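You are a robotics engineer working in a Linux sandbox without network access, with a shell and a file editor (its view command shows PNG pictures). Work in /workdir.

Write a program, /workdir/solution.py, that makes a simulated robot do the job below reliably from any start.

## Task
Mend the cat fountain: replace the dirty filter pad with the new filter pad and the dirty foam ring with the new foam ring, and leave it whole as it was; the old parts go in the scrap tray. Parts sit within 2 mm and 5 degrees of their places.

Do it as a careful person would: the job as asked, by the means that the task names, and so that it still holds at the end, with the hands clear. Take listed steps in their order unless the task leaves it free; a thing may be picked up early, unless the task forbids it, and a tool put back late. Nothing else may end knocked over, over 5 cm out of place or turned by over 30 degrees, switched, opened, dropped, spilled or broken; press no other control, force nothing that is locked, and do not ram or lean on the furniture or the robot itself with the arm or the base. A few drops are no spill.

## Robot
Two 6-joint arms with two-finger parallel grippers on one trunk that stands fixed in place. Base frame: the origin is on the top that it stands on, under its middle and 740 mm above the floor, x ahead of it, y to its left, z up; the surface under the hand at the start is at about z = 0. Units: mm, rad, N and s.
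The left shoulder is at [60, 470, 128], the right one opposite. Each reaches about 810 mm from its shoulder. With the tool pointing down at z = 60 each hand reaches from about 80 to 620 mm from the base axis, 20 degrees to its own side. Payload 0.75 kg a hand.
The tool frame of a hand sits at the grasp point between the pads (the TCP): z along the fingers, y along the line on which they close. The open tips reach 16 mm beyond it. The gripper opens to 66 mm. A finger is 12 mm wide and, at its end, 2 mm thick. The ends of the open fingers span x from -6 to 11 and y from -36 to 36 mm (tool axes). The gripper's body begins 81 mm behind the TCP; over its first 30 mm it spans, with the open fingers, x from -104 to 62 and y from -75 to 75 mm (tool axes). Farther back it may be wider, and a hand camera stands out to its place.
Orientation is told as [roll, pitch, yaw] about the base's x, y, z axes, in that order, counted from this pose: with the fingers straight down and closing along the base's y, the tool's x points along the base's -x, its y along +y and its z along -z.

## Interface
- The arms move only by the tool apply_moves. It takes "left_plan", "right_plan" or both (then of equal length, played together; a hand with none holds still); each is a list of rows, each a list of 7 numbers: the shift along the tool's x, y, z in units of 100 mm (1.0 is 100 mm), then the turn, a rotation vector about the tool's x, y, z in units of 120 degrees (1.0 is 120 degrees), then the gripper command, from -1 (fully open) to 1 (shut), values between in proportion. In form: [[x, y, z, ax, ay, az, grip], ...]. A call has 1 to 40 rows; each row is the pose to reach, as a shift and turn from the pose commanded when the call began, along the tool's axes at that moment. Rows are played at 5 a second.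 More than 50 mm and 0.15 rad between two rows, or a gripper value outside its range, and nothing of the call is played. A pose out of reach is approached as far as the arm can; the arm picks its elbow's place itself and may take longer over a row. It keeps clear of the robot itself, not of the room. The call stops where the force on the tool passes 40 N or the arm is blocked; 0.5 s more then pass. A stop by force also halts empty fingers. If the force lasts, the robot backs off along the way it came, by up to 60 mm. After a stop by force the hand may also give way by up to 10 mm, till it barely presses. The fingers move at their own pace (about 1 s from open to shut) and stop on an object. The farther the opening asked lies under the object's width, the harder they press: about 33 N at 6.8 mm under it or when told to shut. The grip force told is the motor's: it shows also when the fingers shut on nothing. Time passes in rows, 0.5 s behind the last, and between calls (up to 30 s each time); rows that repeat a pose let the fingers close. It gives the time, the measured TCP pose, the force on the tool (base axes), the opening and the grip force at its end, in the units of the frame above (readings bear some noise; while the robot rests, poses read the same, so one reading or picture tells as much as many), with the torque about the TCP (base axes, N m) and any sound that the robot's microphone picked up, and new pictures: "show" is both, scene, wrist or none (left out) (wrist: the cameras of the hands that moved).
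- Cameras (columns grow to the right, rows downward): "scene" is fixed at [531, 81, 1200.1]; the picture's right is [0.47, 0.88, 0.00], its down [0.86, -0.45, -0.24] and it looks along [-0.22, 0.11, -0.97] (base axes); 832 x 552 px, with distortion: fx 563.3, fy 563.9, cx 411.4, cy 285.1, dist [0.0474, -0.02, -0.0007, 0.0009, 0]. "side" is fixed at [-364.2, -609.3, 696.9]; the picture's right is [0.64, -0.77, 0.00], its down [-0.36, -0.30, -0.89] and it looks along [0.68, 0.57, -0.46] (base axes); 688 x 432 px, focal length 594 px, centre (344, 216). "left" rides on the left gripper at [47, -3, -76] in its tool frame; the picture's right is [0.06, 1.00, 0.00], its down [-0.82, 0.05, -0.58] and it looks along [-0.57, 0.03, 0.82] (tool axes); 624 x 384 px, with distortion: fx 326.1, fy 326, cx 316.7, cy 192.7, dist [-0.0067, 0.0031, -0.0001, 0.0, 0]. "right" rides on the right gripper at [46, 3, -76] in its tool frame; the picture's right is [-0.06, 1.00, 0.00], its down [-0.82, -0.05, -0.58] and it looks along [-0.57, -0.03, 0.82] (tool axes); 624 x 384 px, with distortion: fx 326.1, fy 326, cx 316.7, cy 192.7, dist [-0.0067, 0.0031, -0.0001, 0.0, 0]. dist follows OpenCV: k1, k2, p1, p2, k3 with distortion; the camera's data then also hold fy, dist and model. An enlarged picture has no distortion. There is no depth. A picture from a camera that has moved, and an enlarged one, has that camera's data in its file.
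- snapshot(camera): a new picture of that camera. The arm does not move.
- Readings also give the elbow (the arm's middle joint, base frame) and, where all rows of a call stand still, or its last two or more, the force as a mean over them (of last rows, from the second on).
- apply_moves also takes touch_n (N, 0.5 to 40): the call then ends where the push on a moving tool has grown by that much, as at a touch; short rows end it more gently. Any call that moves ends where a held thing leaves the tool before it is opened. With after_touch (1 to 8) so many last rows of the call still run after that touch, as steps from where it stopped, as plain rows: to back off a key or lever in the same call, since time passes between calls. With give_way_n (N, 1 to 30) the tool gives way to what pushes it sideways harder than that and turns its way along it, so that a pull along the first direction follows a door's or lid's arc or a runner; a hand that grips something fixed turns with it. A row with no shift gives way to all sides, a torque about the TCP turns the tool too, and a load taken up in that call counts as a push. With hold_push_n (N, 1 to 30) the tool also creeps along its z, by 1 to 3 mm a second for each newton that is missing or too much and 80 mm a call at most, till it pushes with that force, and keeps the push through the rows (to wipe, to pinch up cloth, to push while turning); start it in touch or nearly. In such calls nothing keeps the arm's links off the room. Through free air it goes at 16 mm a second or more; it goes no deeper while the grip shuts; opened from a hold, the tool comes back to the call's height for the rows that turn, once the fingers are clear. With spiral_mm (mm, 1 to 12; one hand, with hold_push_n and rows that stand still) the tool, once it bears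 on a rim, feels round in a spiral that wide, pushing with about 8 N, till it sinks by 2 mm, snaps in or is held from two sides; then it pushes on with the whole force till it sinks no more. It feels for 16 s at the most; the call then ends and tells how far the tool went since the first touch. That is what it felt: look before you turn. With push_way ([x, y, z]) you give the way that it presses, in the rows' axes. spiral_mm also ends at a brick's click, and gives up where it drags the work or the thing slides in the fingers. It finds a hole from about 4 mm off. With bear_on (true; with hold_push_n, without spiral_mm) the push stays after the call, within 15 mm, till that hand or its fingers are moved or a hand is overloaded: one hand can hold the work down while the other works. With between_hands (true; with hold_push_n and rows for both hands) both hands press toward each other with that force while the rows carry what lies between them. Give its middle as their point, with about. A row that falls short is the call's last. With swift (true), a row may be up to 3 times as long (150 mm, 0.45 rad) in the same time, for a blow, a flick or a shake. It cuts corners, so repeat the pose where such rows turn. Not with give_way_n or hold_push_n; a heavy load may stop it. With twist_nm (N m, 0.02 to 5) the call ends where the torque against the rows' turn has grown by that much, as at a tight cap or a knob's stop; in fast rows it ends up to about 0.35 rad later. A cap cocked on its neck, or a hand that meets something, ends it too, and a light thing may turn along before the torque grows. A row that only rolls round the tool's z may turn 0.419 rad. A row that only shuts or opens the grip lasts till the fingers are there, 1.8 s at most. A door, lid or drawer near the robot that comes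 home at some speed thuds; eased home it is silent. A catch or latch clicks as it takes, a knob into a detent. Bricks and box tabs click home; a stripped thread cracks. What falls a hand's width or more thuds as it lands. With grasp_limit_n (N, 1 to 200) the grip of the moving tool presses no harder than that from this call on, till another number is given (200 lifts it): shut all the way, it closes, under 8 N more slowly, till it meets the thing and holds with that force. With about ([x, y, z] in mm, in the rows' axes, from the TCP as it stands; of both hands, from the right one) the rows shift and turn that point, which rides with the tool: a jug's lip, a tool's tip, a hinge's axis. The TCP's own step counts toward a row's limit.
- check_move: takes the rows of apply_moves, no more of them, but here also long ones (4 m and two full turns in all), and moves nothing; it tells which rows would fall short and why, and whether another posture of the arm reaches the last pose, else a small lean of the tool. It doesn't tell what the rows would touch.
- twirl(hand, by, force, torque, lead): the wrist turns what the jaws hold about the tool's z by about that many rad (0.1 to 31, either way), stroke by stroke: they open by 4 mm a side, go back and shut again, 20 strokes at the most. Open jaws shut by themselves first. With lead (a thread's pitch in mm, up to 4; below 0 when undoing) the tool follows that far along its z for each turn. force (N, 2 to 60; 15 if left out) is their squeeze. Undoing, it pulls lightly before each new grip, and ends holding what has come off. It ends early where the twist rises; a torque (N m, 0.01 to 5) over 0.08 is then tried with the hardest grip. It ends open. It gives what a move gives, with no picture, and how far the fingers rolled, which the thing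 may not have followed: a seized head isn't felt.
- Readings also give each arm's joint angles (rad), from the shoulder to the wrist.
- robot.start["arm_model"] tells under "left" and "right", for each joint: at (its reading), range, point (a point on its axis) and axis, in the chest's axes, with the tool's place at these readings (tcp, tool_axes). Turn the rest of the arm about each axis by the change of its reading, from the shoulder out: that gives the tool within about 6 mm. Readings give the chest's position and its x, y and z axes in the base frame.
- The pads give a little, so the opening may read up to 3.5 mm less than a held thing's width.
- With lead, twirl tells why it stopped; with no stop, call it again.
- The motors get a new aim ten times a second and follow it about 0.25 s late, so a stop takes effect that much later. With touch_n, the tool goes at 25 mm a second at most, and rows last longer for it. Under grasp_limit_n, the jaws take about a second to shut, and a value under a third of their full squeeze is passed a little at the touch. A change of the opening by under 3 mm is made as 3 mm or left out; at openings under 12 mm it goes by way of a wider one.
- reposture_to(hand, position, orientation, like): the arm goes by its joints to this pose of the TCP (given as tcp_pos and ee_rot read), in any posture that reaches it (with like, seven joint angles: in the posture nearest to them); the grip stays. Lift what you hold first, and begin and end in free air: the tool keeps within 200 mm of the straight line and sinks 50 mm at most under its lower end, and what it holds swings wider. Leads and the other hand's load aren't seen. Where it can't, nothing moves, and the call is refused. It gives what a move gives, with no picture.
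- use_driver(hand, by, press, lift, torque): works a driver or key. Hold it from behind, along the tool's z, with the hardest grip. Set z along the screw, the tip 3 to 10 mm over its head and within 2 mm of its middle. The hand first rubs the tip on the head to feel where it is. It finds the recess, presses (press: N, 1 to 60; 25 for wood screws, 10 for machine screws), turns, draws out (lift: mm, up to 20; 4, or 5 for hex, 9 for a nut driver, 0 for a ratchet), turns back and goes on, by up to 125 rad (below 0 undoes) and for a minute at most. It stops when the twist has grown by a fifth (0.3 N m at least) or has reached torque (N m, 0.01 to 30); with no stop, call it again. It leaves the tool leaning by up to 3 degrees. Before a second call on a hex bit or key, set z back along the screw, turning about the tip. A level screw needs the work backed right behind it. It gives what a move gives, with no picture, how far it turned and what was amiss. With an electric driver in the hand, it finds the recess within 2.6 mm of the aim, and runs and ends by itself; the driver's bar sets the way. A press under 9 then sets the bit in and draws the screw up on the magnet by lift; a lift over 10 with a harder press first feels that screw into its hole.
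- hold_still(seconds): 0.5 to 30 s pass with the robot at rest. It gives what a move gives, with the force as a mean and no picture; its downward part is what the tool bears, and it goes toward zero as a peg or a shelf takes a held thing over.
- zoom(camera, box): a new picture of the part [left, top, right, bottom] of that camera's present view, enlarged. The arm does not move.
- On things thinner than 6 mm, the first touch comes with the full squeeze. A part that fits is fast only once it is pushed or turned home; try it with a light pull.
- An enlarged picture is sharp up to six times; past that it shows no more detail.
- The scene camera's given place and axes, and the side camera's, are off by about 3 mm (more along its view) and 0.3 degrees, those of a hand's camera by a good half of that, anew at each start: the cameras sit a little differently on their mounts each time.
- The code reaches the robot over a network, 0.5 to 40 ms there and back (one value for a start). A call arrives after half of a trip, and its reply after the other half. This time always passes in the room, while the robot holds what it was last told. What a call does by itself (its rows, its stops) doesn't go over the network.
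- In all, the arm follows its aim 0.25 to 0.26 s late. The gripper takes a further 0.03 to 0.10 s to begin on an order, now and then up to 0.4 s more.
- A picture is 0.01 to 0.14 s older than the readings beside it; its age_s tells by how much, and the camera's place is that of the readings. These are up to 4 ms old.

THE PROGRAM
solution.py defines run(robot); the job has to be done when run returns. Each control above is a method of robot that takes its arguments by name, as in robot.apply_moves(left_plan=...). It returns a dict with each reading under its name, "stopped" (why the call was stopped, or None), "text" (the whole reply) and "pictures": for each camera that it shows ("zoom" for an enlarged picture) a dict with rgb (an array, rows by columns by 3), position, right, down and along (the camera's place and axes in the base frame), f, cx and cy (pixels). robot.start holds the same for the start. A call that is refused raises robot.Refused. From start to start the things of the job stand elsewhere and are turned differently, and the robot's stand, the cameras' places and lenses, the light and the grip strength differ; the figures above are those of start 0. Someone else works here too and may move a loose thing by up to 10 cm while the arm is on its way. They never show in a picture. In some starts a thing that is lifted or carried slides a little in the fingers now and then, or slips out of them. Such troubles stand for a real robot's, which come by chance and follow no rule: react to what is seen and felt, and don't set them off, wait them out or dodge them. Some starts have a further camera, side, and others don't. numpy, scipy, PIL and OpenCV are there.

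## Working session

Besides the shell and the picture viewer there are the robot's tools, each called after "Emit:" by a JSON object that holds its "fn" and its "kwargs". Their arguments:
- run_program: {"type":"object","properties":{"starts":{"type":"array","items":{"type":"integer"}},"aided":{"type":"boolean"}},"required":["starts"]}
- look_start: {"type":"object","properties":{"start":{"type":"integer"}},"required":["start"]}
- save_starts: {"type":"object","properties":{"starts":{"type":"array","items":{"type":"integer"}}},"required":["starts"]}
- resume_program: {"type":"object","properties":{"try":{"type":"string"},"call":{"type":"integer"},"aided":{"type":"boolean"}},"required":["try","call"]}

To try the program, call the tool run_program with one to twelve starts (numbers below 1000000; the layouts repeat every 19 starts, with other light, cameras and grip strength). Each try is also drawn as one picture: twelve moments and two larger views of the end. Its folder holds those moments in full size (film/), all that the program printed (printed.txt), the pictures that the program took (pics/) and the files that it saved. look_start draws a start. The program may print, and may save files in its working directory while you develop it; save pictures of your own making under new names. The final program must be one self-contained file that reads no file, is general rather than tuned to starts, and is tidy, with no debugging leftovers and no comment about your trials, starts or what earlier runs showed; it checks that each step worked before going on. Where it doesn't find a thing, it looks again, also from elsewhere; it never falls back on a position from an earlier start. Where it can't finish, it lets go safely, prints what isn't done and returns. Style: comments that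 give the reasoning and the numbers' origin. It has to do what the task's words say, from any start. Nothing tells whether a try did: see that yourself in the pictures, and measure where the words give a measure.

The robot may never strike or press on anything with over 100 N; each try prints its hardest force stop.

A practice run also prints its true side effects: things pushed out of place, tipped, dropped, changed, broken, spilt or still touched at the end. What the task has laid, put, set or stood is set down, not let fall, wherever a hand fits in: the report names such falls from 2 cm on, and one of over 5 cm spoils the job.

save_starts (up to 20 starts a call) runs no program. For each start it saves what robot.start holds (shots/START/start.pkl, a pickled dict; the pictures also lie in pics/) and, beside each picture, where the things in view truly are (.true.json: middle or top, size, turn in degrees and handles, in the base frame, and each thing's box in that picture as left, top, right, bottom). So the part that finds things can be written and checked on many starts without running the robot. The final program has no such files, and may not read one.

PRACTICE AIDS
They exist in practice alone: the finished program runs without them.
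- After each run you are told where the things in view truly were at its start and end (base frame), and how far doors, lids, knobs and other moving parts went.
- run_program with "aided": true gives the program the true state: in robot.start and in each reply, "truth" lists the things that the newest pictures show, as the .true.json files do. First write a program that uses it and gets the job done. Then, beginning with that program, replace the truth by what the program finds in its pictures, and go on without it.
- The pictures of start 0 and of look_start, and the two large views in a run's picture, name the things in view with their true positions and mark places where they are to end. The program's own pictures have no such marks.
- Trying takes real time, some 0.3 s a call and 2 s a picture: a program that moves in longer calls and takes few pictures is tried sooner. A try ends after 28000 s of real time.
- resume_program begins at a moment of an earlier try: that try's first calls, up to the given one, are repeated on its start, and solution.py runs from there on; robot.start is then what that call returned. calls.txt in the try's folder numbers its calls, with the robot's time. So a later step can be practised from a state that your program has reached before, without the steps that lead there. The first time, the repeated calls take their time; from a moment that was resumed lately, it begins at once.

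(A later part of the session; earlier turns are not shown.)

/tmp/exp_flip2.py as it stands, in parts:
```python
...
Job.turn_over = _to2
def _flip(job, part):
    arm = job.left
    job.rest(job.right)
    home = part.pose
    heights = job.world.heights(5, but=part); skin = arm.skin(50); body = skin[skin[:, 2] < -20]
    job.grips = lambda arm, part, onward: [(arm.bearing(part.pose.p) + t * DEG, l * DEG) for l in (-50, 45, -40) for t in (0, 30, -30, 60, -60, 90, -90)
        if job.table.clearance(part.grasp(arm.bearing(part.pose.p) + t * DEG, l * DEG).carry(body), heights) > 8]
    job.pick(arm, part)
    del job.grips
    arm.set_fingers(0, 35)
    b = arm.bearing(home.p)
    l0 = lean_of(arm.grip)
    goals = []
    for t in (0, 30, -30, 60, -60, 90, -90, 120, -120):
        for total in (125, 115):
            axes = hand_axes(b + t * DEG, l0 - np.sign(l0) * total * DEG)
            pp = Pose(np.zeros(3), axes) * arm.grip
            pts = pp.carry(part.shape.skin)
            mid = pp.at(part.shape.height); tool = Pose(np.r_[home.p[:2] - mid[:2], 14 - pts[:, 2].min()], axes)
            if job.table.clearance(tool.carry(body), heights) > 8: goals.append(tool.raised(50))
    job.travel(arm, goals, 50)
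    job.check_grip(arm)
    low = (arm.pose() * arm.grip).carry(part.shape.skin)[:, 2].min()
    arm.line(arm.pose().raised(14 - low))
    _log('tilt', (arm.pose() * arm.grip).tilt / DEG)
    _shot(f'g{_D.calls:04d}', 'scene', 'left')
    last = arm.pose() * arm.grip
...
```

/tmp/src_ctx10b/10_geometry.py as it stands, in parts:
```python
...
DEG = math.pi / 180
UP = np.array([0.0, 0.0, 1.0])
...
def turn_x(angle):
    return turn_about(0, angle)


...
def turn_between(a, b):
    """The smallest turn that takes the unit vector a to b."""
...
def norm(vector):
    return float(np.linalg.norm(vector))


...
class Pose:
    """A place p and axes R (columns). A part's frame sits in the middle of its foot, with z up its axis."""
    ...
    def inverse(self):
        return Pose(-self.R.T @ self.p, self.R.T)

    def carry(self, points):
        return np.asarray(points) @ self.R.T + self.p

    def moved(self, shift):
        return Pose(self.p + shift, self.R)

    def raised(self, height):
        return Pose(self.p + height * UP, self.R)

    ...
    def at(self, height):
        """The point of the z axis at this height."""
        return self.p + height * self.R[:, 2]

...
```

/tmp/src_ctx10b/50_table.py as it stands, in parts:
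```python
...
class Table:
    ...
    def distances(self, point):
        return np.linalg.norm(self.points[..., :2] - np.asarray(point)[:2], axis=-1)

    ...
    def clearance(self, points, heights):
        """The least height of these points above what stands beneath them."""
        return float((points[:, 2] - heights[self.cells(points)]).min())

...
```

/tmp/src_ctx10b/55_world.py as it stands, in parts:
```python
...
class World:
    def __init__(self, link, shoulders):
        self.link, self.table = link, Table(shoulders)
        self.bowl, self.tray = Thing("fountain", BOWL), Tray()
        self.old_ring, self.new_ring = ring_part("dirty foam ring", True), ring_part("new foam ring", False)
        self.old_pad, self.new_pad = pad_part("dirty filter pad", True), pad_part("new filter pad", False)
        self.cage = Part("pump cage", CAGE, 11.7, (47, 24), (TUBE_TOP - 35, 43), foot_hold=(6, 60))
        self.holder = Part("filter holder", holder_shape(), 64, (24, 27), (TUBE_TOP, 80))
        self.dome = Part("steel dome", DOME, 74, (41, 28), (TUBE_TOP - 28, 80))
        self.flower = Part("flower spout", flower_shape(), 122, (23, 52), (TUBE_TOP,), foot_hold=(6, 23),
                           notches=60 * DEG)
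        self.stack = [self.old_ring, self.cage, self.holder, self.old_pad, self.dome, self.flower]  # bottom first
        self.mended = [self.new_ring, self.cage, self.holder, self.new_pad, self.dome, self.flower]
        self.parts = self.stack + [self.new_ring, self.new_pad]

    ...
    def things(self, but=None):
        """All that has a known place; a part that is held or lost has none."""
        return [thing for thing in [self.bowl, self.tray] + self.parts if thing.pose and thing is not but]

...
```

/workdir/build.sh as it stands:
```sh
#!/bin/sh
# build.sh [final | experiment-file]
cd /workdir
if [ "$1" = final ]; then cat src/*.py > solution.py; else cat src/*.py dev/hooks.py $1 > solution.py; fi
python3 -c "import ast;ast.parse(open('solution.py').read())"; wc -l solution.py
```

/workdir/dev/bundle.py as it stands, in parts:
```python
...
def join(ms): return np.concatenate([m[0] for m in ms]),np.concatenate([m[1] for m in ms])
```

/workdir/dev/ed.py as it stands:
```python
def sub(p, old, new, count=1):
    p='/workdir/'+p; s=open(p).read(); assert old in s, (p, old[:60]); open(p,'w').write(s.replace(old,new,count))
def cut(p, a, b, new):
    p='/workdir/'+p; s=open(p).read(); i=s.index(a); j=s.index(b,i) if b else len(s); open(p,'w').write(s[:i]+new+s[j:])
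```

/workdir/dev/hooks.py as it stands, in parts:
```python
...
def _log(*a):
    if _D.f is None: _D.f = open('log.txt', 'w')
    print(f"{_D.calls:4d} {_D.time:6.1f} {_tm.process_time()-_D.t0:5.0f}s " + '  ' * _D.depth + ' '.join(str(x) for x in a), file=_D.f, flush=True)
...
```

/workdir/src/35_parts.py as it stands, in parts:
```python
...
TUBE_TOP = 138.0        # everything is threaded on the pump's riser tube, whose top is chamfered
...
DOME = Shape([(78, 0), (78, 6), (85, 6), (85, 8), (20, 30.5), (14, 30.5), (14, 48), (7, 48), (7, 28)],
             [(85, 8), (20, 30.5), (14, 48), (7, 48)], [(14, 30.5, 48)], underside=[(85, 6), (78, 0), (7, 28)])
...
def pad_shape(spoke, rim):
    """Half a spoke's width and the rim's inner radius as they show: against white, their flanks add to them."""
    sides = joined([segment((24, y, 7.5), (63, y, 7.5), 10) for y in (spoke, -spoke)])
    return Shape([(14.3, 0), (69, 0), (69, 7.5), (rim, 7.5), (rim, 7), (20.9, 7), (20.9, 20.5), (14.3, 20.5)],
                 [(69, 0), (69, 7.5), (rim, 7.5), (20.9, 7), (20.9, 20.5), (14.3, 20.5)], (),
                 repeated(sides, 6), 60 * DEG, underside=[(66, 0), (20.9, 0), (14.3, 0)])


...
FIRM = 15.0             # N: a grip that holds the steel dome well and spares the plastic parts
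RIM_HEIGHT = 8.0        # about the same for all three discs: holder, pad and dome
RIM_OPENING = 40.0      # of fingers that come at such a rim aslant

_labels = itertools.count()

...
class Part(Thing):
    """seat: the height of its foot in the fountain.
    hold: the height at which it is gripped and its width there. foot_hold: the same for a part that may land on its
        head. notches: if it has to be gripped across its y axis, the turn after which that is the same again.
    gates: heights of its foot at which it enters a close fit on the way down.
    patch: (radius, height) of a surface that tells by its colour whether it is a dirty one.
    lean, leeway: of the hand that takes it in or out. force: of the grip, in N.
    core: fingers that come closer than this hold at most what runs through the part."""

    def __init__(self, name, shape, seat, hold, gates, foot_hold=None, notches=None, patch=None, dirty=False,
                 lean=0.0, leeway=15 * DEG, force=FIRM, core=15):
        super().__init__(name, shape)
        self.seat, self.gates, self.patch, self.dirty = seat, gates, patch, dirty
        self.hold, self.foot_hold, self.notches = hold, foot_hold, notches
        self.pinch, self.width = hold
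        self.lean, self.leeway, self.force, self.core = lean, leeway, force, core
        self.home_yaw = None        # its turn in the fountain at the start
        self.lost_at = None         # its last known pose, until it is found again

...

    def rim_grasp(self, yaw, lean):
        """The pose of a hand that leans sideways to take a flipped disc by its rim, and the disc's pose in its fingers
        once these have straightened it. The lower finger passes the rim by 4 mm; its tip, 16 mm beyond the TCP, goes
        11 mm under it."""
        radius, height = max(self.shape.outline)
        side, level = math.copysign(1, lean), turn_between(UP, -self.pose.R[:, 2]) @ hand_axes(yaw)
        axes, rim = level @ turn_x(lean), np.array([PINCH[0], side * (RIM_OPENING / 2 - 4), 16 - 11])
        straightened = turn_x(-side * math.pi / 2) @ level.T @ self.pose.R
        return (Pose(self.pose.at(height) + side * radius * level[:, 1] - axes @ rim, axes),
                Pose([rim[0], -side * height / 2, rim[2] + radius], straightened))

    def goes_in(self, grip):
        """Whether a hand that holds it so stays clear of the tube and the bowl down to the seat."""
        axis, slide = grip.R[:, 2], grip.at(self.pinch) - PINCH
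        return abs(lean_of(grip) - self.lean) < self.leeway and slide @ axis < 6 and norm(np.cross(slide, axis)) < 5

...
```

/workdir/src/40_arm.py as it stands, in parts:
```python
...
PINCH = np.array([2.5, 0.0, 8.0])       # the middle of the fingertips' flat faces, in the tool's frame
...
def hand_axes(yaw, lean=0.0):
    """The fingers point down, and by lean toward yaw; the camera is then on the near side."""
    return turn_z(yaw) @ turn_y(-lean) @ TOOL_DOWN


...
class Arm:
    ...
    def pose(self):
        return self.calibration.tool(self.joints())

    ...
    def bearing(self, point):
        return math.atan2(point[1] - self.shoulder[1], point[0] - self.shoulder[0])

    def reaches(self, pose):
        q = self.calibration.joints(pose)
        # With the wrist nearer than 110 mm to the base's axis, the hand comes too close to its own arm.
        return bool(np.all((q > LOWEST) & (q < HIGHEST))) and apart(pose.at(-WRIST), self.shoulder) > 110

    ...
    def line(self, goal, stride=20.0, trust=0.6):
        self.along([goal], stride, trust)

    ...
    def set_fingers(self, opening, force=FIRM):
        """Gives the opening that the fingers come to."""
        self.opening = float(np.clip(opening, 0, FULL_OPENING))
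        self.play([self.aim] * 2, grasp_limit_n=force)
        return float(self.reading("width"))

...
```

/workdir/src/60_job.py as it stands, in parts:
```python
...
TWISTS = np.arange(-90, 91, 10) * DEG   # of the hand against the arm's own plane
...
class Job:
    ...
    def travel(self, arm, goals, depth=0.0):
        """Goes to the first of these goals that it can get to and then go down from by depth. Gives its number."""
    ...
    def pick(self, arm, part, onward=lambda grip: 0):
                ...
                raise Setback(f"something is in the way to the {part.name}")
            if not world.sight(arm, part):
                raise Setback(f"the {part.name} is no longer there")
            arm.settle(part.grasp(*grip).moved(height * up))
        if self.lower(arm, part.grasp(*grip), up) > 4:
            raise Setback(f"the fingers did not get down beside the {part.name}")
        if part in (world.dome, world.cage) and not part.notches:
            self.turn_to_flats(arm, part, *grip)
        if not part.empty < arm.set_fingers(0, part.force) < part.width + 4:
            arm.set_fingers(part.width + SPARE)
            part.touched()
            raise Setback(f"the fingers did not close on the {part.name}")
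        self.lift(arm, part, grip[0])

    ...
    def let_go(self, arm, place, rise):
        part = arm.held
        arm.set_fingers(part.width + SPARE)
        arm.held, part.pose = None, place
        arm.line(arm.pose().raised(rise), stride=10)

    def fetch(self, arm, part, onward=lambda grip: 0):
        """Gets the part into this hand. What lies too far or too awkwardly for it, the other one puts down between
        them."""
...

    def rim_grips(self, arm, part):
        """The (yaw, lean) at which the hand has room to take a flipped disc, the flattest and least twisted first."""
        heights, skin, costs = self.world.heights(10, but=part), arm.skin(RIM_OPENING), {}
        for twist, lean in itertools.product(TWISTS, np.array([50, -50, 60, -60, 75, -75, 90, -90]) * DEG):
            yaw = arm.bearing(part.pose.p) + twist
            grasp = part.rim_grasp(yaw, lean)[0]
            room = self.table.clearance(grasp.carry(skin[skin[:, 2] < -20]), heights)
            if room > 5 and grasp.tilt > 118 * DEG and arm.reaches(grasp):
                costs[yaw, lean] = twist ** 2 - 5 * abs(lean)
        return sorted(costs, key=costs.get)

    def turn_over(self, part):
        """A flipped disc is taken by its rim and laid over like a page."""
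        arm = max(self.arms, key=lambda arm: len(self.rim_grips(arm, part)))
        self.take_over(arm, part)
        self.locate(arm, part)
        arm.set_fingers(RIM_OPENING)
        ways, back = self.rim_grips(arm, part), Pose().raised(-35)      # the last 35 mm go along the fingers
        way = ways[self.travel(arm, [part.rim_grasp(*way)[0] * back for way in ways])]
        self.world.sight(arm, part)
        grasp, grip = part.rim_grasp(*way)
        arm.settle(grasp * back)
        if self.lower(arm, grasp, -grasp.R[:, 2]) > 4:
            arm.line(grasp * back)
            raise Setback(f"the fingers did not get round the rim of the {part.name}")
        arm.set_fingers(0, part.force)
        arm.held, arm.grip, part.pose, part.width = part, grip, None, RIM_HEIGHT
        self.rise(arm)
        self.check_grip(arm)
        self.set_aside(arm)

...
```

View /tmp/m.png

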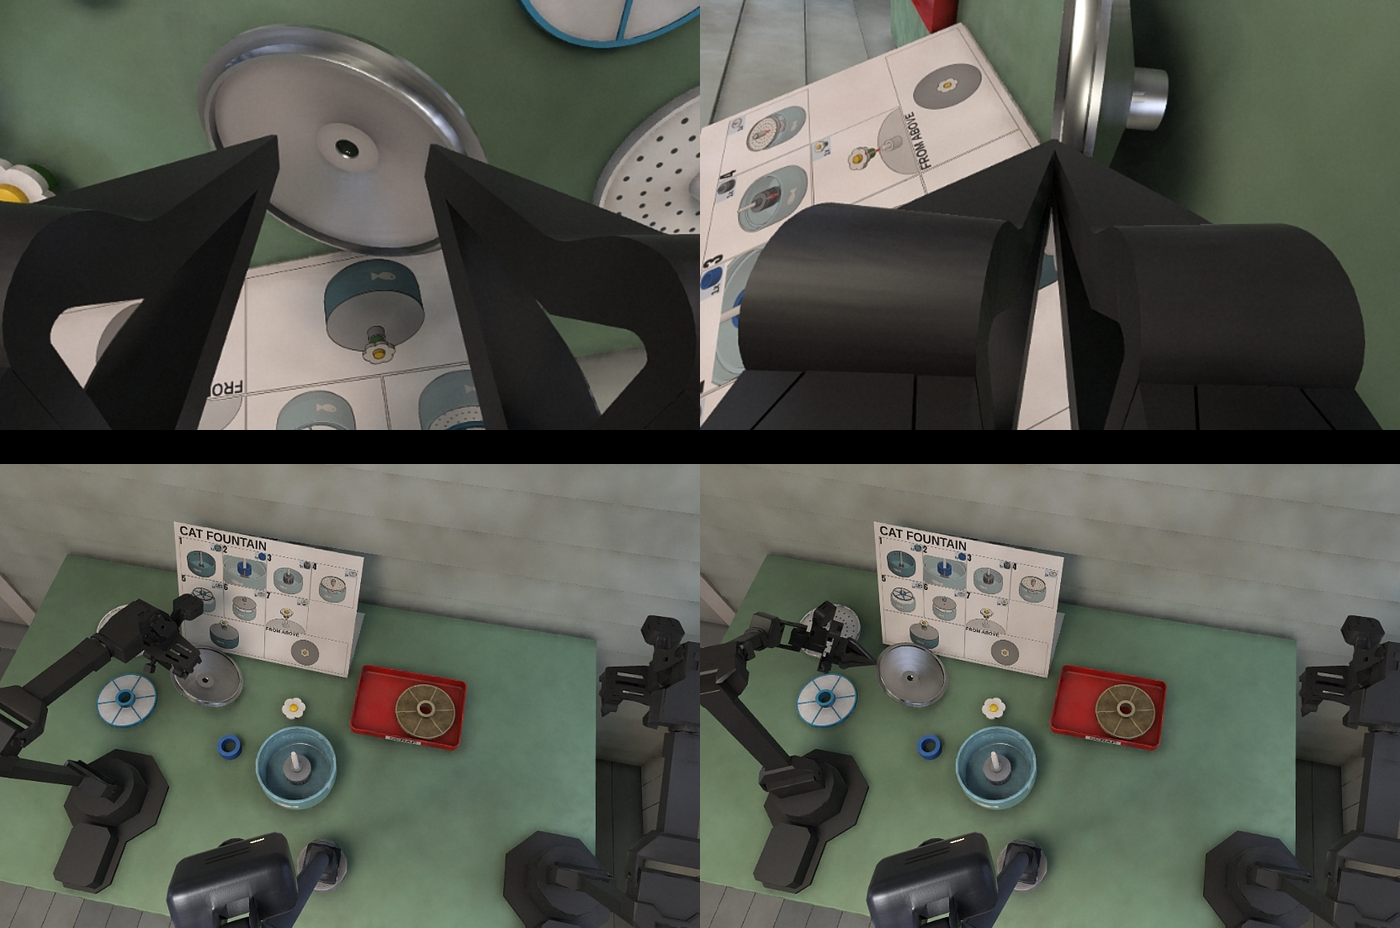

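```bash
cd /workdir; dev/lg 064 835 860 'search|SYNC|GAUGE|SUPPORT' | cut -c1-190 | head -24; cat > /tmp/e.py <<'EOF'
import sys; sys.path.insert(0,'dev')
from ed import *
cut('src/35_parts.py', '    def rim_grasp(self, yaw, lean):', '    def goes_in(self, grip):', '''    def rim_grasp(self, yaw, lean, depth):
        """The pose of a hand that leans sideways to take a flipped disc by its rim, and the disc's pose in its fingers
        once its top face lies flat on them. The lower finger passes the rim by 4 mm; its tip, 16 mm beyond the TCP,
        goes depth mm under it."""
        radius, height = max(self.shape.outline)
        side, level = math.copysign(1, lean), turn_between(UP, -self.pose.R[:, 2]) @ hand_axes(yaw)
        axes, rim = level @ turn_x(lean), self.pose.at(height) + side * radius * level[:, 1]
        grasp = Pose(rim - axes @ [PINCH[0], side * (RIM_OPENING / 2 - 4), 16 - depth], axes)
        straightened = turn_x(-side * (math.pi / 2 - self.slope)) @ level.T
        return grasp, Pose([PINCH[0], side * RIM_HEIGHT / 2, 16 - depth], straightened) * self.pose.moved(-rim)

''')
sub('src/35_parts.py', '''    core: fingers that come closer than this hold at most what runs through the part."""
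''', '''    core: fingers that come closer than this hold at most what runs through the part. slope: of a disc's top face."""
''', 1)
sub('src/35_parts.py', "force=FIRM, core=15):", "force=FIRM, core=15, slope=0.0):", 1)
sub('src/35_parts.py', "self.lean, self.leeway, self.force, self.core = lean, leeway, force, core", "self.lean, self.leeway, self.force, self.core, self.slope = lean, leeway, force, core, slope", 1)
sub('src/55_world.py', "(TUBE_TOP - 28, 80))", "(TUBE_TOP - 28, 80), slope=19 * DEG)", 1)
cut('src/60_job.py', '    def rim_grips(self, arm, part):', '    def turn_over(self, part):', '''    def rim_grips(self, arm, part):
        """The (yaw, lean, depth) at which the hand has room to take a flipped disc: the deepest, flattest and least
        twisted first. 11 mm is all that fits under a pad; the dome springs out of so short a grip."""
        heights, skin, costs = self.world.heights(10, but=part), arm.skin(RIM_OPENING), {}
        for twist, lean, depth in itertools.product(TWISTS, (50, -50, 60, -60, 75, -75, 90, -90), (11, 18, 28)):
            way = arm.bearing(part.pose.p) + twist, lean * DEG, depth
            grasp = part.rim_grasp(*way)[0]
            points = grasp.carry(skin)
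            room = self.table.clearance(points[skin[:, 2] < -20], heights)
            if room > 5 and points[:, 2].min() > -2 and grasp.tilt > 118 * DEG and arm.reaches(grasp):
                costs[way] = twist ** 2 - 5 * abs(lean) * DEG - depth / 2
        return sorted(costs, key=costs.get)[:60]

''')
EOF
python3 /tmp/e.py; cat > /tmp/t.py <<'EOF'
import sys; sys.path.insert(0,'/workdir')
exec(''.join(open(f).read() for f in sorted(__import__('glob').glob('/workdir/src/*.py'))))
np.set_printoptions(precision=1, suppress=True)
for shape, slope in ((pad_shape(1.25,66),0),(DOME,19*DEG)):
  p = Part('p', shape, 0,(1,1),(), slope=slope); p.pose = Pose([0,0,shape.height], turn_x(math.pi))
  for lean in (50,-50):
    g, grip = p.rim_grasp(0, lean*DEG, 11)
    print(lean, 'tcp', g.p, 'z', g.R[:,2], 'grip', grip.p, grip.R[:,2])
    r = max(shape.outline)[0]
    # profile of the near side in tool frame
    d = p.pose.inverse().carry(g.p)[:2]; d/=norm(d)
    print([grip.carry(np.r_[d*a,b])[1:].round(1).tolist() for a,b in shape.outline[:6]])
    print('lowest tip', min(g.carry([0, s*(20+4.5), 16])[2] for s in (1,-1)))
EOF
python3 /tmp/t.py
```

```text
835 set_fingers (0, 15.0) -> 10.8 gf13.2
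837 rise left
838 along <H[372.12 343.03 153.56] lean59.0 yaw9> off[-0.98 0.99 -1.96] [0.58 0.38 0.25] F[0.1 -1.5 -10.4] w12.2
838 check_grip left
840 set_fingers (0, 15.0) -> 12.2 gf15.9
842 = grip pinch[0. 37. 82.] axis[0. 57.3 0.] true[377. 283. 86.] foot-2.0 tilt144 yaw136.0
842 set_aside left
842 put_down left .
845 along <H[8.09 255.19 121.22] lean70.0 yaw-81> off[-0.92 1.2 -1.59] [0.07 0.53 0.32] F[-1.5 -2.3 1.5] w10.4
845 review
846 check_grip left
848 set_fingers (0, 15.0) -> 10.4 gf14.3
850 = grip pinch[0. 37. 82.] axis[0. 57.3 0.] true[85. 271. 79.] foot-17.0 tilt42 yaw150.0
850 lower left <H[8.09 255.19 59.22] lean70.0 yaw-81>
851 along <H[8.09 255.19 115.52] lean70.0 yaw-81> off[-1.2 0.67 -1.84] [0.13 0.25 0.21] F[-2.8 -1.1 2.5] w10.4
852 along <H[8.09 255.19 111.52] lean70.0 yaw-81> off[-0.12 0.79 -0.77] [0.14 0.26 0.19] F[-2.7 -2.8 2.8] w10.4
853 along <H[8.09 255.19 107.52] lean70.0 yaw-81> off[-0.07 0.41 -0.3] [-0.06 0.06 0.21] F[-3.1 -3. 4.1] w10.4
854 along <H[8.09 255.19 101.52] lean70.0 yaw-81> off[-0.22 -0.09 0.86] [-0.03 -0.04 0.12] F[-2.4 -2.4 5.1] w10.4
855 along <H[8.09 255.19 92.52] lean70.0 yaw-81> off[-0.47 1.21 0.44] [-0.03 0.15 0.06] F[-2.7 -2.2 4.8] w10.4
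856 along <H[8.09 255.19 79.02] lean70.0 yaw-81> off[-0.61 0.14 -0.3] [0.07 0.19 -0.24] F[-2.5 -0.6 3.2] w10.4
857 STOPPED stopped in row 4 (left hand): the held thing left the tool; the commanded pose is now the measured one
857 !! along Setback the left arm was stopped: stopped in row 4 (left hand): the held thing left the tool; the commanded pose is now the measured one
857 !! lower Setback the left arm was stopped: stopped in row 4 (left hand): the held thing left the tool; the commanded pose is now the measured one
857 !! put_down Setback the left arm was stopped: stopped in row 4 (left hand): the held thing left the tool; the commanded pose is now the measured one
50 tcp [ 2.5 62.5 28.5] z [ 0.  -0.8 -0.6] grip [ 2.5 -3.5 74. ] [0. 1. 0.]
[[-3.5, 59.7], [-3.5, 5.1], [4.0, 5.1], [4.0, 8.1], [3.5, 8.1], [3.5, 53.1]]
lowest tip -0.5820414730632457
-50 tcp [  2.5 -62.5  28.5] z [ 0.   0.8 -0.6] grip [ 2.5  3.5 74. ] [ 0. -1. -0.]
[[3.5, 59.7], [3.5, 5.1], [-4.0, 5.1], [-4.0, 8.1], [-3.5, 8.1], [-3.5, 53.1]]
lowest tip -0.5820414730632457
50 tcp [ 2.5 78.5 55.5] z [ 0.  -0.8 -0.6] grip [  2.5 -31.2  82.8] [0.  0.9 0.3]
[[-5.9, 9.1], [-0.2, 11.0], [2.1, 4.4], [4.0, 5.0], [4.1, 73.8], [2.2, 79.5]]
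lowest tip 26.41795852693675
-50 tcp [  2.5 -78.5  55.5] z [ 0.   0.8 -0.6] grip [ 2.5 31.2 82.8] [ 0.  -0.9  0.3]
[[5.9, 9.1], [0.2, 11.0], [-2.1, 4.4], [-4.0, 5.0], [-4.1, 73.8], [-2.2, 79.5]]
lowest tip 26.41795852693675
```

```bash
cd /workdir; ls runs/064*/ck | sort -n | head -3; head -3 runs/064*/calls.txt; sed -n 332,340p runs/064*/calls.txt; python3 - <<'EOF'
s=open('/tmp/exp_flip2.py').read()
s=s.replace("        _flip(job, part)\n","        if part.pose: _flip(job, part)\n")
open('/tmp/exp_flip2.py','w').write(s)
EOF
(cat /tmp/exp_flip2.py; echo "_CK, _WHAT = '064_start620003/ck/336.pkl', ['dome', 'holder', 'new_pad']") > /tmp/x.py; ./build.sh /tmp/x.py
```

```text
336.pkl
338.pkl
402.pkl
1 0.1 s snapshot
2 1.1 s reposture_to
3 1.1 s check_move
332 464.5 s snapshot
333 466.5 s apply_moves
334 469.0 s apply_moves
335 469.0 s snapshot
336 469.1 s snapshot
337 469.1 s snapshot
338 469.1 s snapshot
339 469.9 s reposture_to
340 469.9 s check_move
2314 solution.py
```

Emit:
{"fn": "resume_program", "kwargs": {"try": "064_start620003", "call": 336, "aided": true}}

```text
start 620003: the program ran to its end; ended at 916 s after 246 calls; force stops 0; side effects: cf sieve is still touched; picture: runs/065_start620003/film.png
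truly, at the start (base frame, mm): cat fountain bowl middle [185.0, 95.0, 69.0], turned -90.0 degrees; foam ring middle [213.0, 261.0, 13.0], turned -168.0 degrees; filter pad middle [283.0, 533.0, 11.0], turned 51.0 degrees; steel dome middle [185.0, 95.0, 98.0], turned -90.0 degrees; flower spout middle [185.0, 95.0, 139.0], turned -90.0 degrees; scrap tray top [390.0, -120.0, 4.0], turned -90.0 degrees; leaflet middle [540.0, 243.0, 133.0], turned -91.0 degrees
truly, at the end (base frame, mm): cat fountain bowl middle [185.0, 95.0, 69.0], turned -90.0 degrees; foam ring middle [213.0, 261.0, 13.0], turned -168.0 degrees; pump cage middle [185.0, 95.0, 37.0], turned -90.0 degrees; filter holder middle [467.0, 599.0, 40.0], turned -3.0 degrees; filter pad middle [283.0, 533.0, 11.0], turned 51.0 degrees; steel dome middle [331.0, 310.0, 24.0], turned -177.0 degrees; flower spout middle [331.0, 140.0, 17.0], turned -40.0 degrees; dirty filter pad middle [389.0, -160.0, 15.0], turned -136.0 degrees; scrap tray top [390.0, -120.0, 4.0], turned -90.0 degrees; leaflet middle [547.0, 242.0, 133.0], turned -92.0 degrees
<run_path>.NoWay: the left arm has no way there
calls 582 time 916 cpu 852
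```

```bash
cd /workdir; dev/lg 065 336 590 'search|SYNC|GAUGE|SUPPORT|along|add True| rest |locate|sight |rim_grips|rise|take_over' | cut -c1-170 | head -90
```

```text
336 insist . test
338 recover test
338 trace steel dome
339 TRUTH steel dome [364. 361. 28.] 142.0 -> [361. 360. 27.] 144.0 tilt 151
343 set_fingers (66.0,) -> 65.9 gf0.0
355 trace (v002,v003,v004) steel dome [385.25 367.8] 89.50
355 = True <H[370.6 350.52 47.43] lean29.0 yaw167> true[362. 361. 27.] foot-47.0 tilt151 yaw144.0
355 turn_over steel dome
359 = True <H[369.69 350.74 49.11] lean29.7 yaw167> true[362. 361. 27.] foot-47.0 tilt151 yaw144.0
360 set_fingers (40.0,) -> 41.4 gf0.0
366 = True <H[371.16 351.52 48.81] lean28.6 yaw167> true[362. 361. 27.] foot-47.0 tilt151 yaw144.0
368 lower left <H[368.05 413.35 88.4] lean63.2 yaw17> [-0.1 0.89 0.45]
373 TRUTH steel dome [362. 361. 27.] 144.0 -> [362. 359. 27.] 143.0 tilt 151
375 = 0.00
376 TRUTH steel dome [363. 357. 27.] 143.0 -> [368. 344. 29.] 144.0 tilt 150
376 set_fingers (0, 15.0) -> 12.2 gf14.9
379 check_grip left
381 set_fingers (0, 15.0) -> 11.5 gf13.7
383 = grip pinch[-0. 7.53 71.11] axis[0. 54.17 18.65] true[380. 348. 39.] foot-52.0 tilt142 yaw160.0
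383 set_aside left
383 put_down left .
384 STOPPED stopped (left hand): the held thing left the tool; the commanded pose is now the measured one
386 review
387 check_grip left
389 set_fingers (0, 15.0) -> 0.0 gf2.1
392 set_fingers (30.0,) -> 29.9 gf0.1
394 !! check_grip Setback the steel dome has slipped out
394 !! put_down Setback the steel dome has slipped out
394 !! set_aside Setback the steel dome has slipped out
394 !! turn_over Setback the steel dome has slipped out
394 !! recover Setback the steel dome has slipped out
396 recover the steel dome has slipped out
396 trace steel dome
401 set_fingers (66.0,) -> 65.9 gf0.0
413 trace (v011,v012,v013) steel dome [126.16 705.57] 89.50
413 = False None true[367. 369. 28.] foot-51.0 tilt151 yaw169.0
414 set_fingers (66.0,) -> 65.9 gf0.1
426 trace (v014,v015,v016) steel dome [218.4 787.4] 89.50
426 = False None true[367. 369. 28.] foot-51.0 tilt151 yaw169.0
427 set_fingers (66.0,) -> 65.9 gf0.0
439 trace (v017,v018,v019) steel dome [173.73 706.86 93.26] 130
439 = False None true[367. 369. 28.] foot-51.0 tilt151 yaw169.0
478 set_fingers (66.0,) -> 65.9 gf0.1
490 trace (v028,v029,v030) steel dome [385.79 398.18] 89.50
490 = True <H[377.75 357.23 47.1] lean0.3 yaw164> true[367. 369. 28.] foot-51.0 tilt151 yaw169.0
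490 turn_over steel dome
494 = True <H[376.93 357.2 48.19] lean0.8 yaw164> true[367. 369. 28.] foot-51.0 tilt151 yaw169.0
495 set_fingers (40.0,) -> 40.0 gf0.1
501 = True <H[377.01 355.03 48.03] lean0.1 yaw164> true[367. 369. 28.] foot-51.0 tilt151 yaw169.0
503 lower left <H[357.03 291.44 47.89] lean60.0 yaw-20> [-0.29 -0.82 0.5]
510 = 0.00
511 TRUTH steel dome [367. 369. 28.] 169.0 -> [376. 359. 28.] 173.0 tilt 178
511 set_fingers (0, 15.0) -> 6.5 gf20.8
514 check_grip left
516 set_fingers (0, 15.0) -> 6.1 gf15.7
518 = grip pinch[0. -7.53 71.11] axis[0. -54.17 18.65] true[374. 356. 95.] foot64.0 tilt177 yaw173.0
518 set_aside left
518 put_down left .
521 review
522 check_grip left
524 set_fingers (0, 15.0) -> 6.1 gf15.5
526 = grip pinch[0. -7.53 71.11] axis[0. -54.17 18.65] true[340. 288. 108.] foot25.0 tilt39 yaw177.0
526 lower left <H[339.6 348.4 80.21] lean79.0 yaw8>
535 = 0.00
535 let_go left <[345. 290. 0.] tilt0.0 yaw4.5> 45
536 set_fingers (30.0,) -> 29.9 gf0.7
539 TRUTH steel dome [344. 290. 56.] 177.0 -> [341. 291. 74.] 176.0 tilt 48
540 = False <[345. 290. 0.] tilt0.0 yaw4.5> true[341. 291. 74.] foot-16.0 tilt48 yaw176.0
543 TRUTH steel dome [341. 290. 74.] 176.0 -> [336. 274. 81.] -170.0 tilt 60
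544 = False <[345. 290. 0.] tilt0.0 yaw4.5> true[336. 274. 81.] foot-17.0 tilt60 yaw-170.0
544 discover v037 steel dome
544 = False <[345. 290. 0.] tilt0.0 yaw4.5> true[336. 274. 81.] foot-17.0 tilt60 yaw-170.0
544 find steel dome
547 TRUTH steel dome [337. 274. 81.] -170.0 -> [331. 310. 24.] -177.0 tilt 0
548 discover v038 steel dome
549 = True <[335.13 307.83 0.] tilt0.0 yaw4.5> true[331. 310. 24.] foot0.0 tilt0 yaw-177.0
553 = True <[334.58 309.14 0.] tilt0.0 yaw4.5> true[331. 310. 24.] foot0.0 tilt0 yaw-177.0
555 recover test
555 insist . steel dome
555 park steel dome
555 pick left filter holder
559 = True <[469.95 598.76 0.] tilt0.0 yaw86.7> true[467. 598. 17.] foot0.0 tilt0 yaw-4.0
560 set_fingers (49.0,) -> 49.0 gf0.0
564 = True <[470.03 598.69 0.] tilt0.0 yaw86.7> true[467. 598. 17.] foot0.0 tilt0 yaw-4.0
570 lower left <H[467.4 595.83 31.42] lean45.0 yaw47> [0. 0. 1.]
577 = 0.00
578 set_fingers (0, 15.0) -> 26.3 gf15.0
578 lift left filter holder 0.83
579 check_grip left
580 = grip pinch[0.68 0.11 0.56] axis[-40.42 -0.01 -40.61] true[467. 598. 39.] foot22.0 tilt0 yaw-4.0
```

```bash
cd /workdir; cat > /tmp/e.py <<'EOF'
import sys; sys.path.insert(0,'dev')
from ed import *
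sub('src/60_job.py', '''        twisted first. 11 mm is all that fits under a pad; the dome springs out of so short a grip."""
''', '''        twisted first, and such that its weight does not swing it about the fingers' line. 11 mm is all that fits under
        a pad; the dome springs out of so short a grip."""
''', 1)
sub('src/60_job.py', "costs[way] = twist ** 2 - 5 * abs(lean) * DEG - depth / 2", "costs[way] = twist ** 2 - 5 * abs(lean) * DEG - depth / 2 + 40 * grasp.R[2, 0] ** 2", 1)
sub('src/60_job.py', '''        arm.held, part.pose = None, place
        arm.line(arm.pose().raised(rise), stride=10)
''', '''        arm.held, part.pose = None, place
        if part.width == RIM_HEIGHT:        # one finger is under the rim
            arm.line(arm.pose() * RIM_APPROACH, stride=10)
        arm.line(arm.pose().raised(rise), stride=10)
''', 1)
sub('src/60_job.py', '''        ways, back = self.rim_grips(arm, part), Pose().raised(-35)      # the last 35 mm go along the fingers
        way = ways[self.travel(arm, [part.rim_grasp(*way)[0] * back for way in ways])]
''', '''        ways = self.rim_grips(arm, part)
        way = ways[self.travel(arm, [part.rim_grasp(*way)[0] * RIM_APPROACH for way in ways])]
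''', 1)
sub('src/60_job.py', "grasp * back", "grasp * RIM_APPROACH", 2)
sub('src/60_job.py', '''        arm.set_fingers(0, part.force)
        arm.held, arm.grip, part.pose, part.width = part, grip, None, RIM_HEIGHT
''', '''        arm.set_fingers(0, part.rim_force)
''' .replace('part.rim_force','part.force') + '''        arm.held, arm.grip, part.pose, part.width = part, grip, None, RIM_HEIGHT
''', 1)
sub('src/35_parts.py', '''RIM_OPENING = 40.0      # of fingers that come at such a rim aslant
''', '''RIM_OPENING = 40.0      # of fingers that come at such a rim aslant
RIM_APPROACH = Pose().raised(-40)       # in the tool's frame: they come and go along their own length
''', 1)
EOF
python3 /tmp/e.py; python3 - <<'EOF'
s=open('/tmp/exp_flip2.py').read()
s=s.replace("    b = arm.bearing(home.p)\n","""    room = job.table.room(job.world.things()); d = job.table.distances(arm.shoulder)
    score = np.where((d > 260) & (d < 420) & (job.table.points[..., 0] < 340), room, 0)
    home = Pose(job.table.points.reshape(-1, 3)[score.argmax()]); _log('flip at', home.p, score.max())
    b = arm.bearing(home.p)
""")
s=s.replace("mid = pp.at(part.shape.height);", "mid = pp.at(part.shape.height + 15);")
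open('/tmp/exp_flip2.py','w').write(s)
EOF
(cat /tmp/exp_flip2.py; echo "_CK, _WHAT = '064_start620003/ck/336.pkl', ['dome', 'holder', 'new_pad']") > /tmp/x.py; ./build.sh /tmp/x.py
```

```text
2321 solution.py
```

Emit:
{"fn": "resume_program", "kwargs": {"try": "064_start620003", "call": 336, "aided": true}}

```text
start 620003: the program ran to its end; ended at 1024 s after 383 calls; force stops 0; side effects: cf filter is still touched; picture: runs/066_start620003/film.png
truly, at the start (base frame, mm): cat fountain bowl middle [185.0, 95.0, 69.0], turned -90.0 degrees; foam ring middle [213.0, 261.0, 13.0], turned -168.0 degrees; filter pad middle [283.0, 533.0, 11.0], turned 51.0 degrees; steel dome middle [185.0, 95.0, 98.0], turned -90.0 degrees; flower spout middle [185.0, 95.0, 139.0], turned -90.0 degrees; scrap tray top [390.0, -120.0, 4.0], turned -90.0 degrees; leaflet middle [540.0, 243.0, 133.0], turned -91.0 degrees
truly, at the end (base frame, mm): cat fountain bowl middle [185.0, 95.0, 69.0], turned -90.0 degrees; foam ring middle [213.0, 261.0, 13.0], turned -168.0 degrees; pump cage middle [185.0, 95.0, 37.0], turned -90.0 degrees; filter holder middle [331.0, 350.0, 17.0], turned 170.0 degrees; filter pad middle [296.0, 512.0, 36.0], turned 52.0 degrees; steel dome middle [201.0, 632.0, 37.0], turned 149.0 degrees; flower spout middle [331.0, 140.0, 17.0], turned -40.0 degrees; dirty filter pad middle [389.0, -160.0, 15.0], turned -136.0 degrees; scrap tray top [390.0, -120.0, 4.0], turned -90.0 degrees; leaflet middle [547.0, 242.0, 133.0], turned -92.0 degrees
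<run_path>.NoWay: the left arm has no way there
calls 719 time 1024 cpu 611
```

```bash
cd /workdir; dev/lg 066 336 900 'search|SYNC|GAUGE|SUPPORT|along|add True| rest |locate|sight |rim_grips|rise|take_over|check_grip left|set_fingers .66|put_down|review|= 0.00' | cut -c1-150 | head -100
```

```text
336 insist . test
338 recover test
338 trace steel dome
339 TRUTH steel dome [364. 361. 28.] 142.0 -> [362. 360. 27.] 144.0 tilt 151
355 trace (v002,v003,v004) steel dome [385.03 367.84] 89.50
355 = True <H[370.77 350.61 47.12] lean28.8 yaw168> true[362. 361. 27.] foot-47.0 tilt151 yaw144.0
355 turn_over steel dome
359 = True <H[369.81 350.91 49.05] lean29.7 yaw168> true[362. 361. 27.] foot-47.0 tilt151 yaw144.0
360 set_fingers (40.0,) -> 41.4 gf0.0
366 = True <H[371.3 350.8 48.82] lean28.6 yaw168> true[362. 361. 27.] foot-47.0 tilt151 yaw144.0
368 lower left <H[355.92 409.62 90.09] lean61.8 yaw23> [-0.27 0.84 0.47]
374 TRUTH steel dome [362. 361. 27.] 144.0 -> [364. 357. 27.] 144.0 tilt 151
376 TRUTH steel dome [364. 356. 27.] 144.0 -> [369. 341. 29.] 145.0 tilt 150
376 set_fingers (0, 15.0) -> 11.2 gf12.4
379 STOPPED stopped in row 4 (left hand): the held thing left the tool; the commanded pose is now the measured one
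379 !! turn_over Setback the left arm was stopped: stopped in row 4 (left hand): the held thing left the tool; the commanded pose is now the measured 
379 !! recover Setback the left arm was stopped: stopped in row 4 (left hand): the held thing left the tool; the commanded pose is now the measured on
381 recover the left arm was stopped: stopped in row 4 (left hand): the held thing left the tool; the commanded pose is now the measured one
383 set_fingers (0, 15.0) -> 0.0 gf20.5
384 set_fingers (30.0,) -> 29.9 gf0.0
384 !! check_grip Setback the steel dome has slipped out
384 !! recover Setback the steel dome has slipped out
386 recover the steel dome has slipped out
386 trace steel dome
403 trace (v009,v010,v011) steel dome [394.79 338.92] 89.50
403 = True <H[384.98 325.02 47.56] lean30.0 yaw123> true[377. 335. 27.] foot-47.0 tilt151 yaw140.0
403 turn_over steel dome
407 = True <H[384.01 325.52 48.95] lean29.6 yaw123> true[377. 335. 27.] foot-47.0 tilt151 yaw140.0
408 set_fingers (40.0,) -> 40.0 gf0.1
414 = True <H[385.5 324.45 48.84] lean28.6 yaw123> true[377. 335. 27.] foot-47.0 tilt151 yaw140.0
416 lower left <H[361.18 379.62 90.84] lean61.4 yaw26> [-0.39 0.79 0.48]
421 TRUTH steel dome [377. 335. 27.] 140.0 -> [377. 333. 27.] 140.0 tilt 151
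422 TRUTH steel dome [377. 333. 27.] 140.0 -> [378. 330. 27.] 139.0 tilt 151
424 TRUTH steel dome [378. 329. 27.] 139.0 -> [384. 318. 37.] 139.0 tilt 154
424 set_fingers (0, 15.0) -> 13.7 gf13.2
429 set_fingers (0, 15.0) -> 13.7 gf13.9
431 = grip pinch[0. 7.53 71.11] axis[-0. 54.17 18.65] true[382. 318. 58.] foot-12.0 tilt154 yaw139.0
431 set_aside left
437 set_fingers (0, 15.0) -> 10.8 gf14.2
439 = grip pinch[0. 7.53 71.11] axis[-0. 54.17 18.65] true[159. 703. 89.] foot-12.0 tilt53 yaw-54.0
439 lower left <H[224.13 682.42 80.21] lean79.0 yaw65>
447 let_go left <[170. 705. 0.] tilt0.0 yaw148.0> 45
448 set_fingers (30.0,) -> 30.2 gf0.6
451 TRUTH steel dome [151. 708. 54.] -44.0 -> [188. 692. 57.] -46.0 tilt 28
452 TRUTH steel dome [188. 692. 57.] -46.0 -> [196. 689. 75.] -52.0 tilt 47
453 = False <[170. 705. 0.] tilt0.0 yaw148.0> true[196. 689. 75.] foot-21.0 tilt47 yaw-52.0
456 TRUTH steel dome [197. 689. 75.] -52.0 -> [137. 692. 85.] -102.0 tilt 80
457 = False <[170. 705. 0.] tilt0.0 yaw148.0> true[137. 692. 85.] foot-35.0 tilt80 yaw-102.0
457 discover v018 steel dome
457 = False <[170. 705. 0.] tilt0.0 yaw148.0> true[137. 692. 85.] foot-35.0 tilt80 yaw-102.0
457 find steel dome
460 TRUTH filter pad [283. 533. 11.] 51.0 -> [285. 531. 11.] 51.0 tilt 0
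460 TRUTH steel dome [137. 692. 85.] -102.0 -> [171. 628. 27.] -108.0 tilt 151
461 discover v019 steel dome
465 = False <[170. 705. 0.] tilt0.0 yaw148.0> true[171. 628. 27.] foot-47.0 tilt151 yaw-108.0
469 discover v024 steel dome
469 = False <[170. 705. 0.] tilt0.0 yaw148.0> true[171. 628. 27.] foot-47.0 tilt151 yaw-108.0
473 discover v025 steel dome
473 = False <[170. 705. 0.] tilt0.0 yaw148.0> true[171. 628. 27.] foot-47.0 tilt151 yaw-108.0
477 discover v026 steel dome
477 = False <[170. 705. 0.] tilt0.0 yaw148.0> true[171. 628. 27.] foot-47.0 tilt151 yaw-108.0
481 discover v027 steel dome
481 = False <[170. 705. 0.] tilt0.0 yaw148.0> true[171. 628. 27.] foot-47.0 tilt151 yaw-108.0
488 discover v028 steel dome
488 = False <[170. 705. 0.] tilt0.0 yaw148.0> true[171. 628. 27.] foot-47.0 tilt151 yaw-108.0
492 discover v029 steel dome
492 = False <[170. 705. 0.] tilt0.0 yaw148.0> true[171. 628. 27.] foot-47.0 tilt151 yaw-108.0
496 discover v030 steel dome
496 = False <[170. 705. 0.] tilt0.0 yaw148.0> true[171. 628. 27.] foot-47.0 tilt151 yaw-108.0
500 discover v031 steel dome
500 = False <[170. 705. 0.] tilt0.0 yaw148.0> true[171. 628. 27.] foot-47.0 tilt151 yaw-108.0
507 = False <[170. 705. 0.] tilt0.0 yaw148.0> true[171. 628. 27.] foot-47.0 tilt151 yaw-108.0
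511 = False <[170. 705. 0.] tilt0.0 yaw148.0> true[171. 628. 27.] foot-47.0 tilt151 yaw-108.0
515 = False <[170. 705. 0.] tilt0.0 yaw148.0> true[171. 628. 27.] foot-47.0 tilt151 yaw-108.0
515 !! set_aside Setback the steel dome is not to be seen
515 !! turn_over Setback the steel dome is not to be seen
515 !! recover Setback the steel dome is not to be seen
517 recover the steel dome is not to be seen
517 trace steel dome
534 trace (v036,v037,v038) steel dome [135.17 712.54] 89.50
534 = True <H[175.09 616.35 46.] lean28.9 yaw53> true[171. 628. 27.] foot-47.0 tilt151 yaw-108.0
534 turn_over steel dome
538 = True <H[174.16 615.16 48.81] lean28.7 yaw53> true[171. 628. 27.] foot-47.0 tilt151 yaw-108.0
539 set_fingers (40.0,) -> 38.9 gf0.0
545 = True <H[174.29 617.93 48.83] lean28.5 yaw53> true[171. 628. 27.] foot-47.0 tilt151 yaw-108.0
548 lower left <H[163.49 677.34 90.7] lean61.6 yaw10> [-0.19 0.86 0.48]
554 TRUTH steel dome [171. 628. 27.] -108.0 -> [172. 623. 27.] -108.0 tilt 151
556 TRUTH steel dome [173. 622. 27.] -109.0 -> [174. 619. 34.] -109.0 tilt 147
556 set_fingers (0, 15.0) -> 15.5 gf15.1
561 set_fingers (0, 15.0) -> 15.1 gf14.5
563 = grip pinch[-0. 7.53 71.11] axis[-0. 54.17 18.65] true[177. 621. 53.] foot-27.0 tilt146 yaw-107.0
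563 set_aside left
569 set_fingers (0, 15.0) -> 10.1 gf14.4
571 = grip pinch[-0. 7.53 71.11] axis[-0. 54.17 18.65] true[163. 712. 90.] foot-18.0 tilt55 yaw-165.0
571 lower left <H[224.31 687.86 80.2] lean79.0 yaw65>
580 let_go left <[170. 710. 0.] tilt0.0 yaw-155.6> 45
581 set_fingers (30.0,) -> 29.9 gf0.5
584 TRUTH steel dome [154. 719. 54.] -176.0 -> [190. 704. 57.] -176.0 tilt 28
585 TRUTH steel dome [190. 704. 57.] -176.0 -> [198. 701. 74.] -170.0 tilt 48
586 = False <[170. 710. 0.] tilt0.0 yaw-155.6> true[198. 701. 74.] foot-30.0 tilt48 yaw-170.0
```

```bash
cd /workdir; grep -h -A1 STOPPED runs/0[3-6]*/log.txt | grep -B1 SYNC | grep STOPPED | cut -c18-140 | sed 's/^ *//' | sort | uniq -c | head; dev/lg 066 586 900 'search|SYNC|GAUGE|SUPPORT|along|add True| rest |locate|sight |rim_grips|rise|take_over|check_grip left|set_fingers .66|put_down|review|= 0.00|= False|discover' | cut -c1-150 | head -50
```

```text
      1 s           STOPPED stopped (left hand): the held thing left the tool; the commanded pose is now the measured one
589 TRUTH steel dome [199. 701. 74.] -170.0 -> [161. 717. 85.] -177.0 tilt 73
590 find steel dome
593 TRUTH filter pad [287. 529. 11.] 51.0 -> [297. 512. 11.] 52.0 tilt 0
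593 TRUTH steel dome [162. 716. 85.] -177.0 -> [204. 630. 25.] 149.0 tilt 1
595 = True <[210.3 629.33 0.] tilt0.0 yaw-155.6> true[204. 630. 25.] foot-1.0 tilt1 yaw149.0
599 = True <[207.11 629.26 0.] tilt0.0 yaw-155.6> true[204. 630. 25.] foot-1.0 tilt1 yaw149.0
601 recover test
601 insist . steel dome
601 park steel dome
601 pick left filter holder
605 = True <[470.78 598.36 0.] tilt0.0 yaw86.4> true[467. 598. 17.] foot0.0 tilt0 yaw-4.0
606 set_fingers (49.0,) -> 48.6 gf0.0
610 = True <[470.91 598.39 0.] tilt0.0 yaw86.7> true[467. 598. 17.] foot0.0 tilt0 yaw-4.0
616 lower left <H[468.28 595.53 31.42] lean45.0 yaw47> [0. 0. 1.]
624 TRUTH filter holder [467. 598. 17.] -4.0 -> [469. 598. 18.] -3.0 tilt 1
624 set_fingers (0, 15.0) -> 26.3 gf15.6
624 lift left filter holder 0.83
626 = grip pinch[0.07 0.2 0.46] axis[-40.68 0.1 -40.35] true[467. 599. 38.] foot21.0 tilt0 yaw-3.0
627 set_fingers (0, 35) -> 25.9 gf25.4
627 flip at [335. 350. 0.] 120.90699
631 = grip pinch[0.17 0.23 0.32] axis[-40.64 0.07 -40.39] true[327. 379. 131.] foot25.0 tilt115 yaw167.0
632 tilt 115.18368116694249
636 TRUTH filter holder [327. 387. 53.] 164.0 -> [335. 342. 54.] 163.0 tilt 129
638 insist . test
638 recover test
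639 TRUTH filter holder [335. 342. 54.] 163.0 -> [339. 327. 69.] 171.0 tilt 110
639 trace filter holder
640 TRUTH filter holder [339. 327. 69.] 171.0 -> [340. 325. 70.] 172.0 tilt 109
642 TRUTH filter holder [340. 324. 70.] 172.0 -> [354. 530. 31.] -155.0 tilt 11
656 trace (v054,v055,v056) filter holder [391.36 532.67] 84.18
656 = True <[355.08 529.24 14.01] tilt10.9 yaw-35.5> true[354. 530. 31.] foot-3.0 tilt11 yaw-155.0
656 insist . filter holder
656 park filter holder
656 fetch left filter holder
656 pick left filter holder .
660 add False [<[355.08 529.6 14.17] tilt10.8 yaw-35.4> share0.97 n691] label74 cost67 n27 placeNone
660 add False [<[355.08 529.6 14.17] tilt10.8 yaw-35.4> share0.97 n691] label78 cost67 n27 placeNone
660 = True <[354.93 529.57 14.56] tilt10.8 yaw-35.4> true[354. 530. 31.] foot-3.0 tilt11 yaw-155.0
661 set_fingers (49.0,) -> 47.9 gf0.0
665 add False [<[355.03 529.38 14.02] tilt10.8 yaw-35.5> share0.98 n474] label80 cost67 n27 placeNone
665 add False [<[355.03 529.38 14.02] tilt10.8 yaw-35.5> share0.98 n474] label81 cost67 n27 placeNone
665 = True <[354.95 529.37 14.54] tilt10.8 yaw-35.5> true[354. 530. 31.] foot-3.0 tilt11 yaw-155.0
669 lower left <H[363.21 531.21 45.5] lean10.8 yaw11> [0.18 0.04 0.98]
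677 set_fingers (0, 15.0) -> 25.6 gf15.4
677 lift left filter holder 0.20
679 = grip pinch[-0.38 0.06 -0.51] axis[0.25 0.1 -57.3] true[354. 531. 52.] foot18.0 tilt11 yaw-155.0
684 = grip pinch[-0.39 0.06 -0.53] axis[0.25 0.1 -57.3] true[330. 351. 76.] foot58.0 tilt1 yaw170.0
684 lower left <H[336.93 349.08 29.46] lean0.3 yaw-24>
693 let_go left <[335. 350. 0.] tilt0.0 yaw-70.5> 45
694 set_fingers (49.0,) -> 48.6 gf0.1
```

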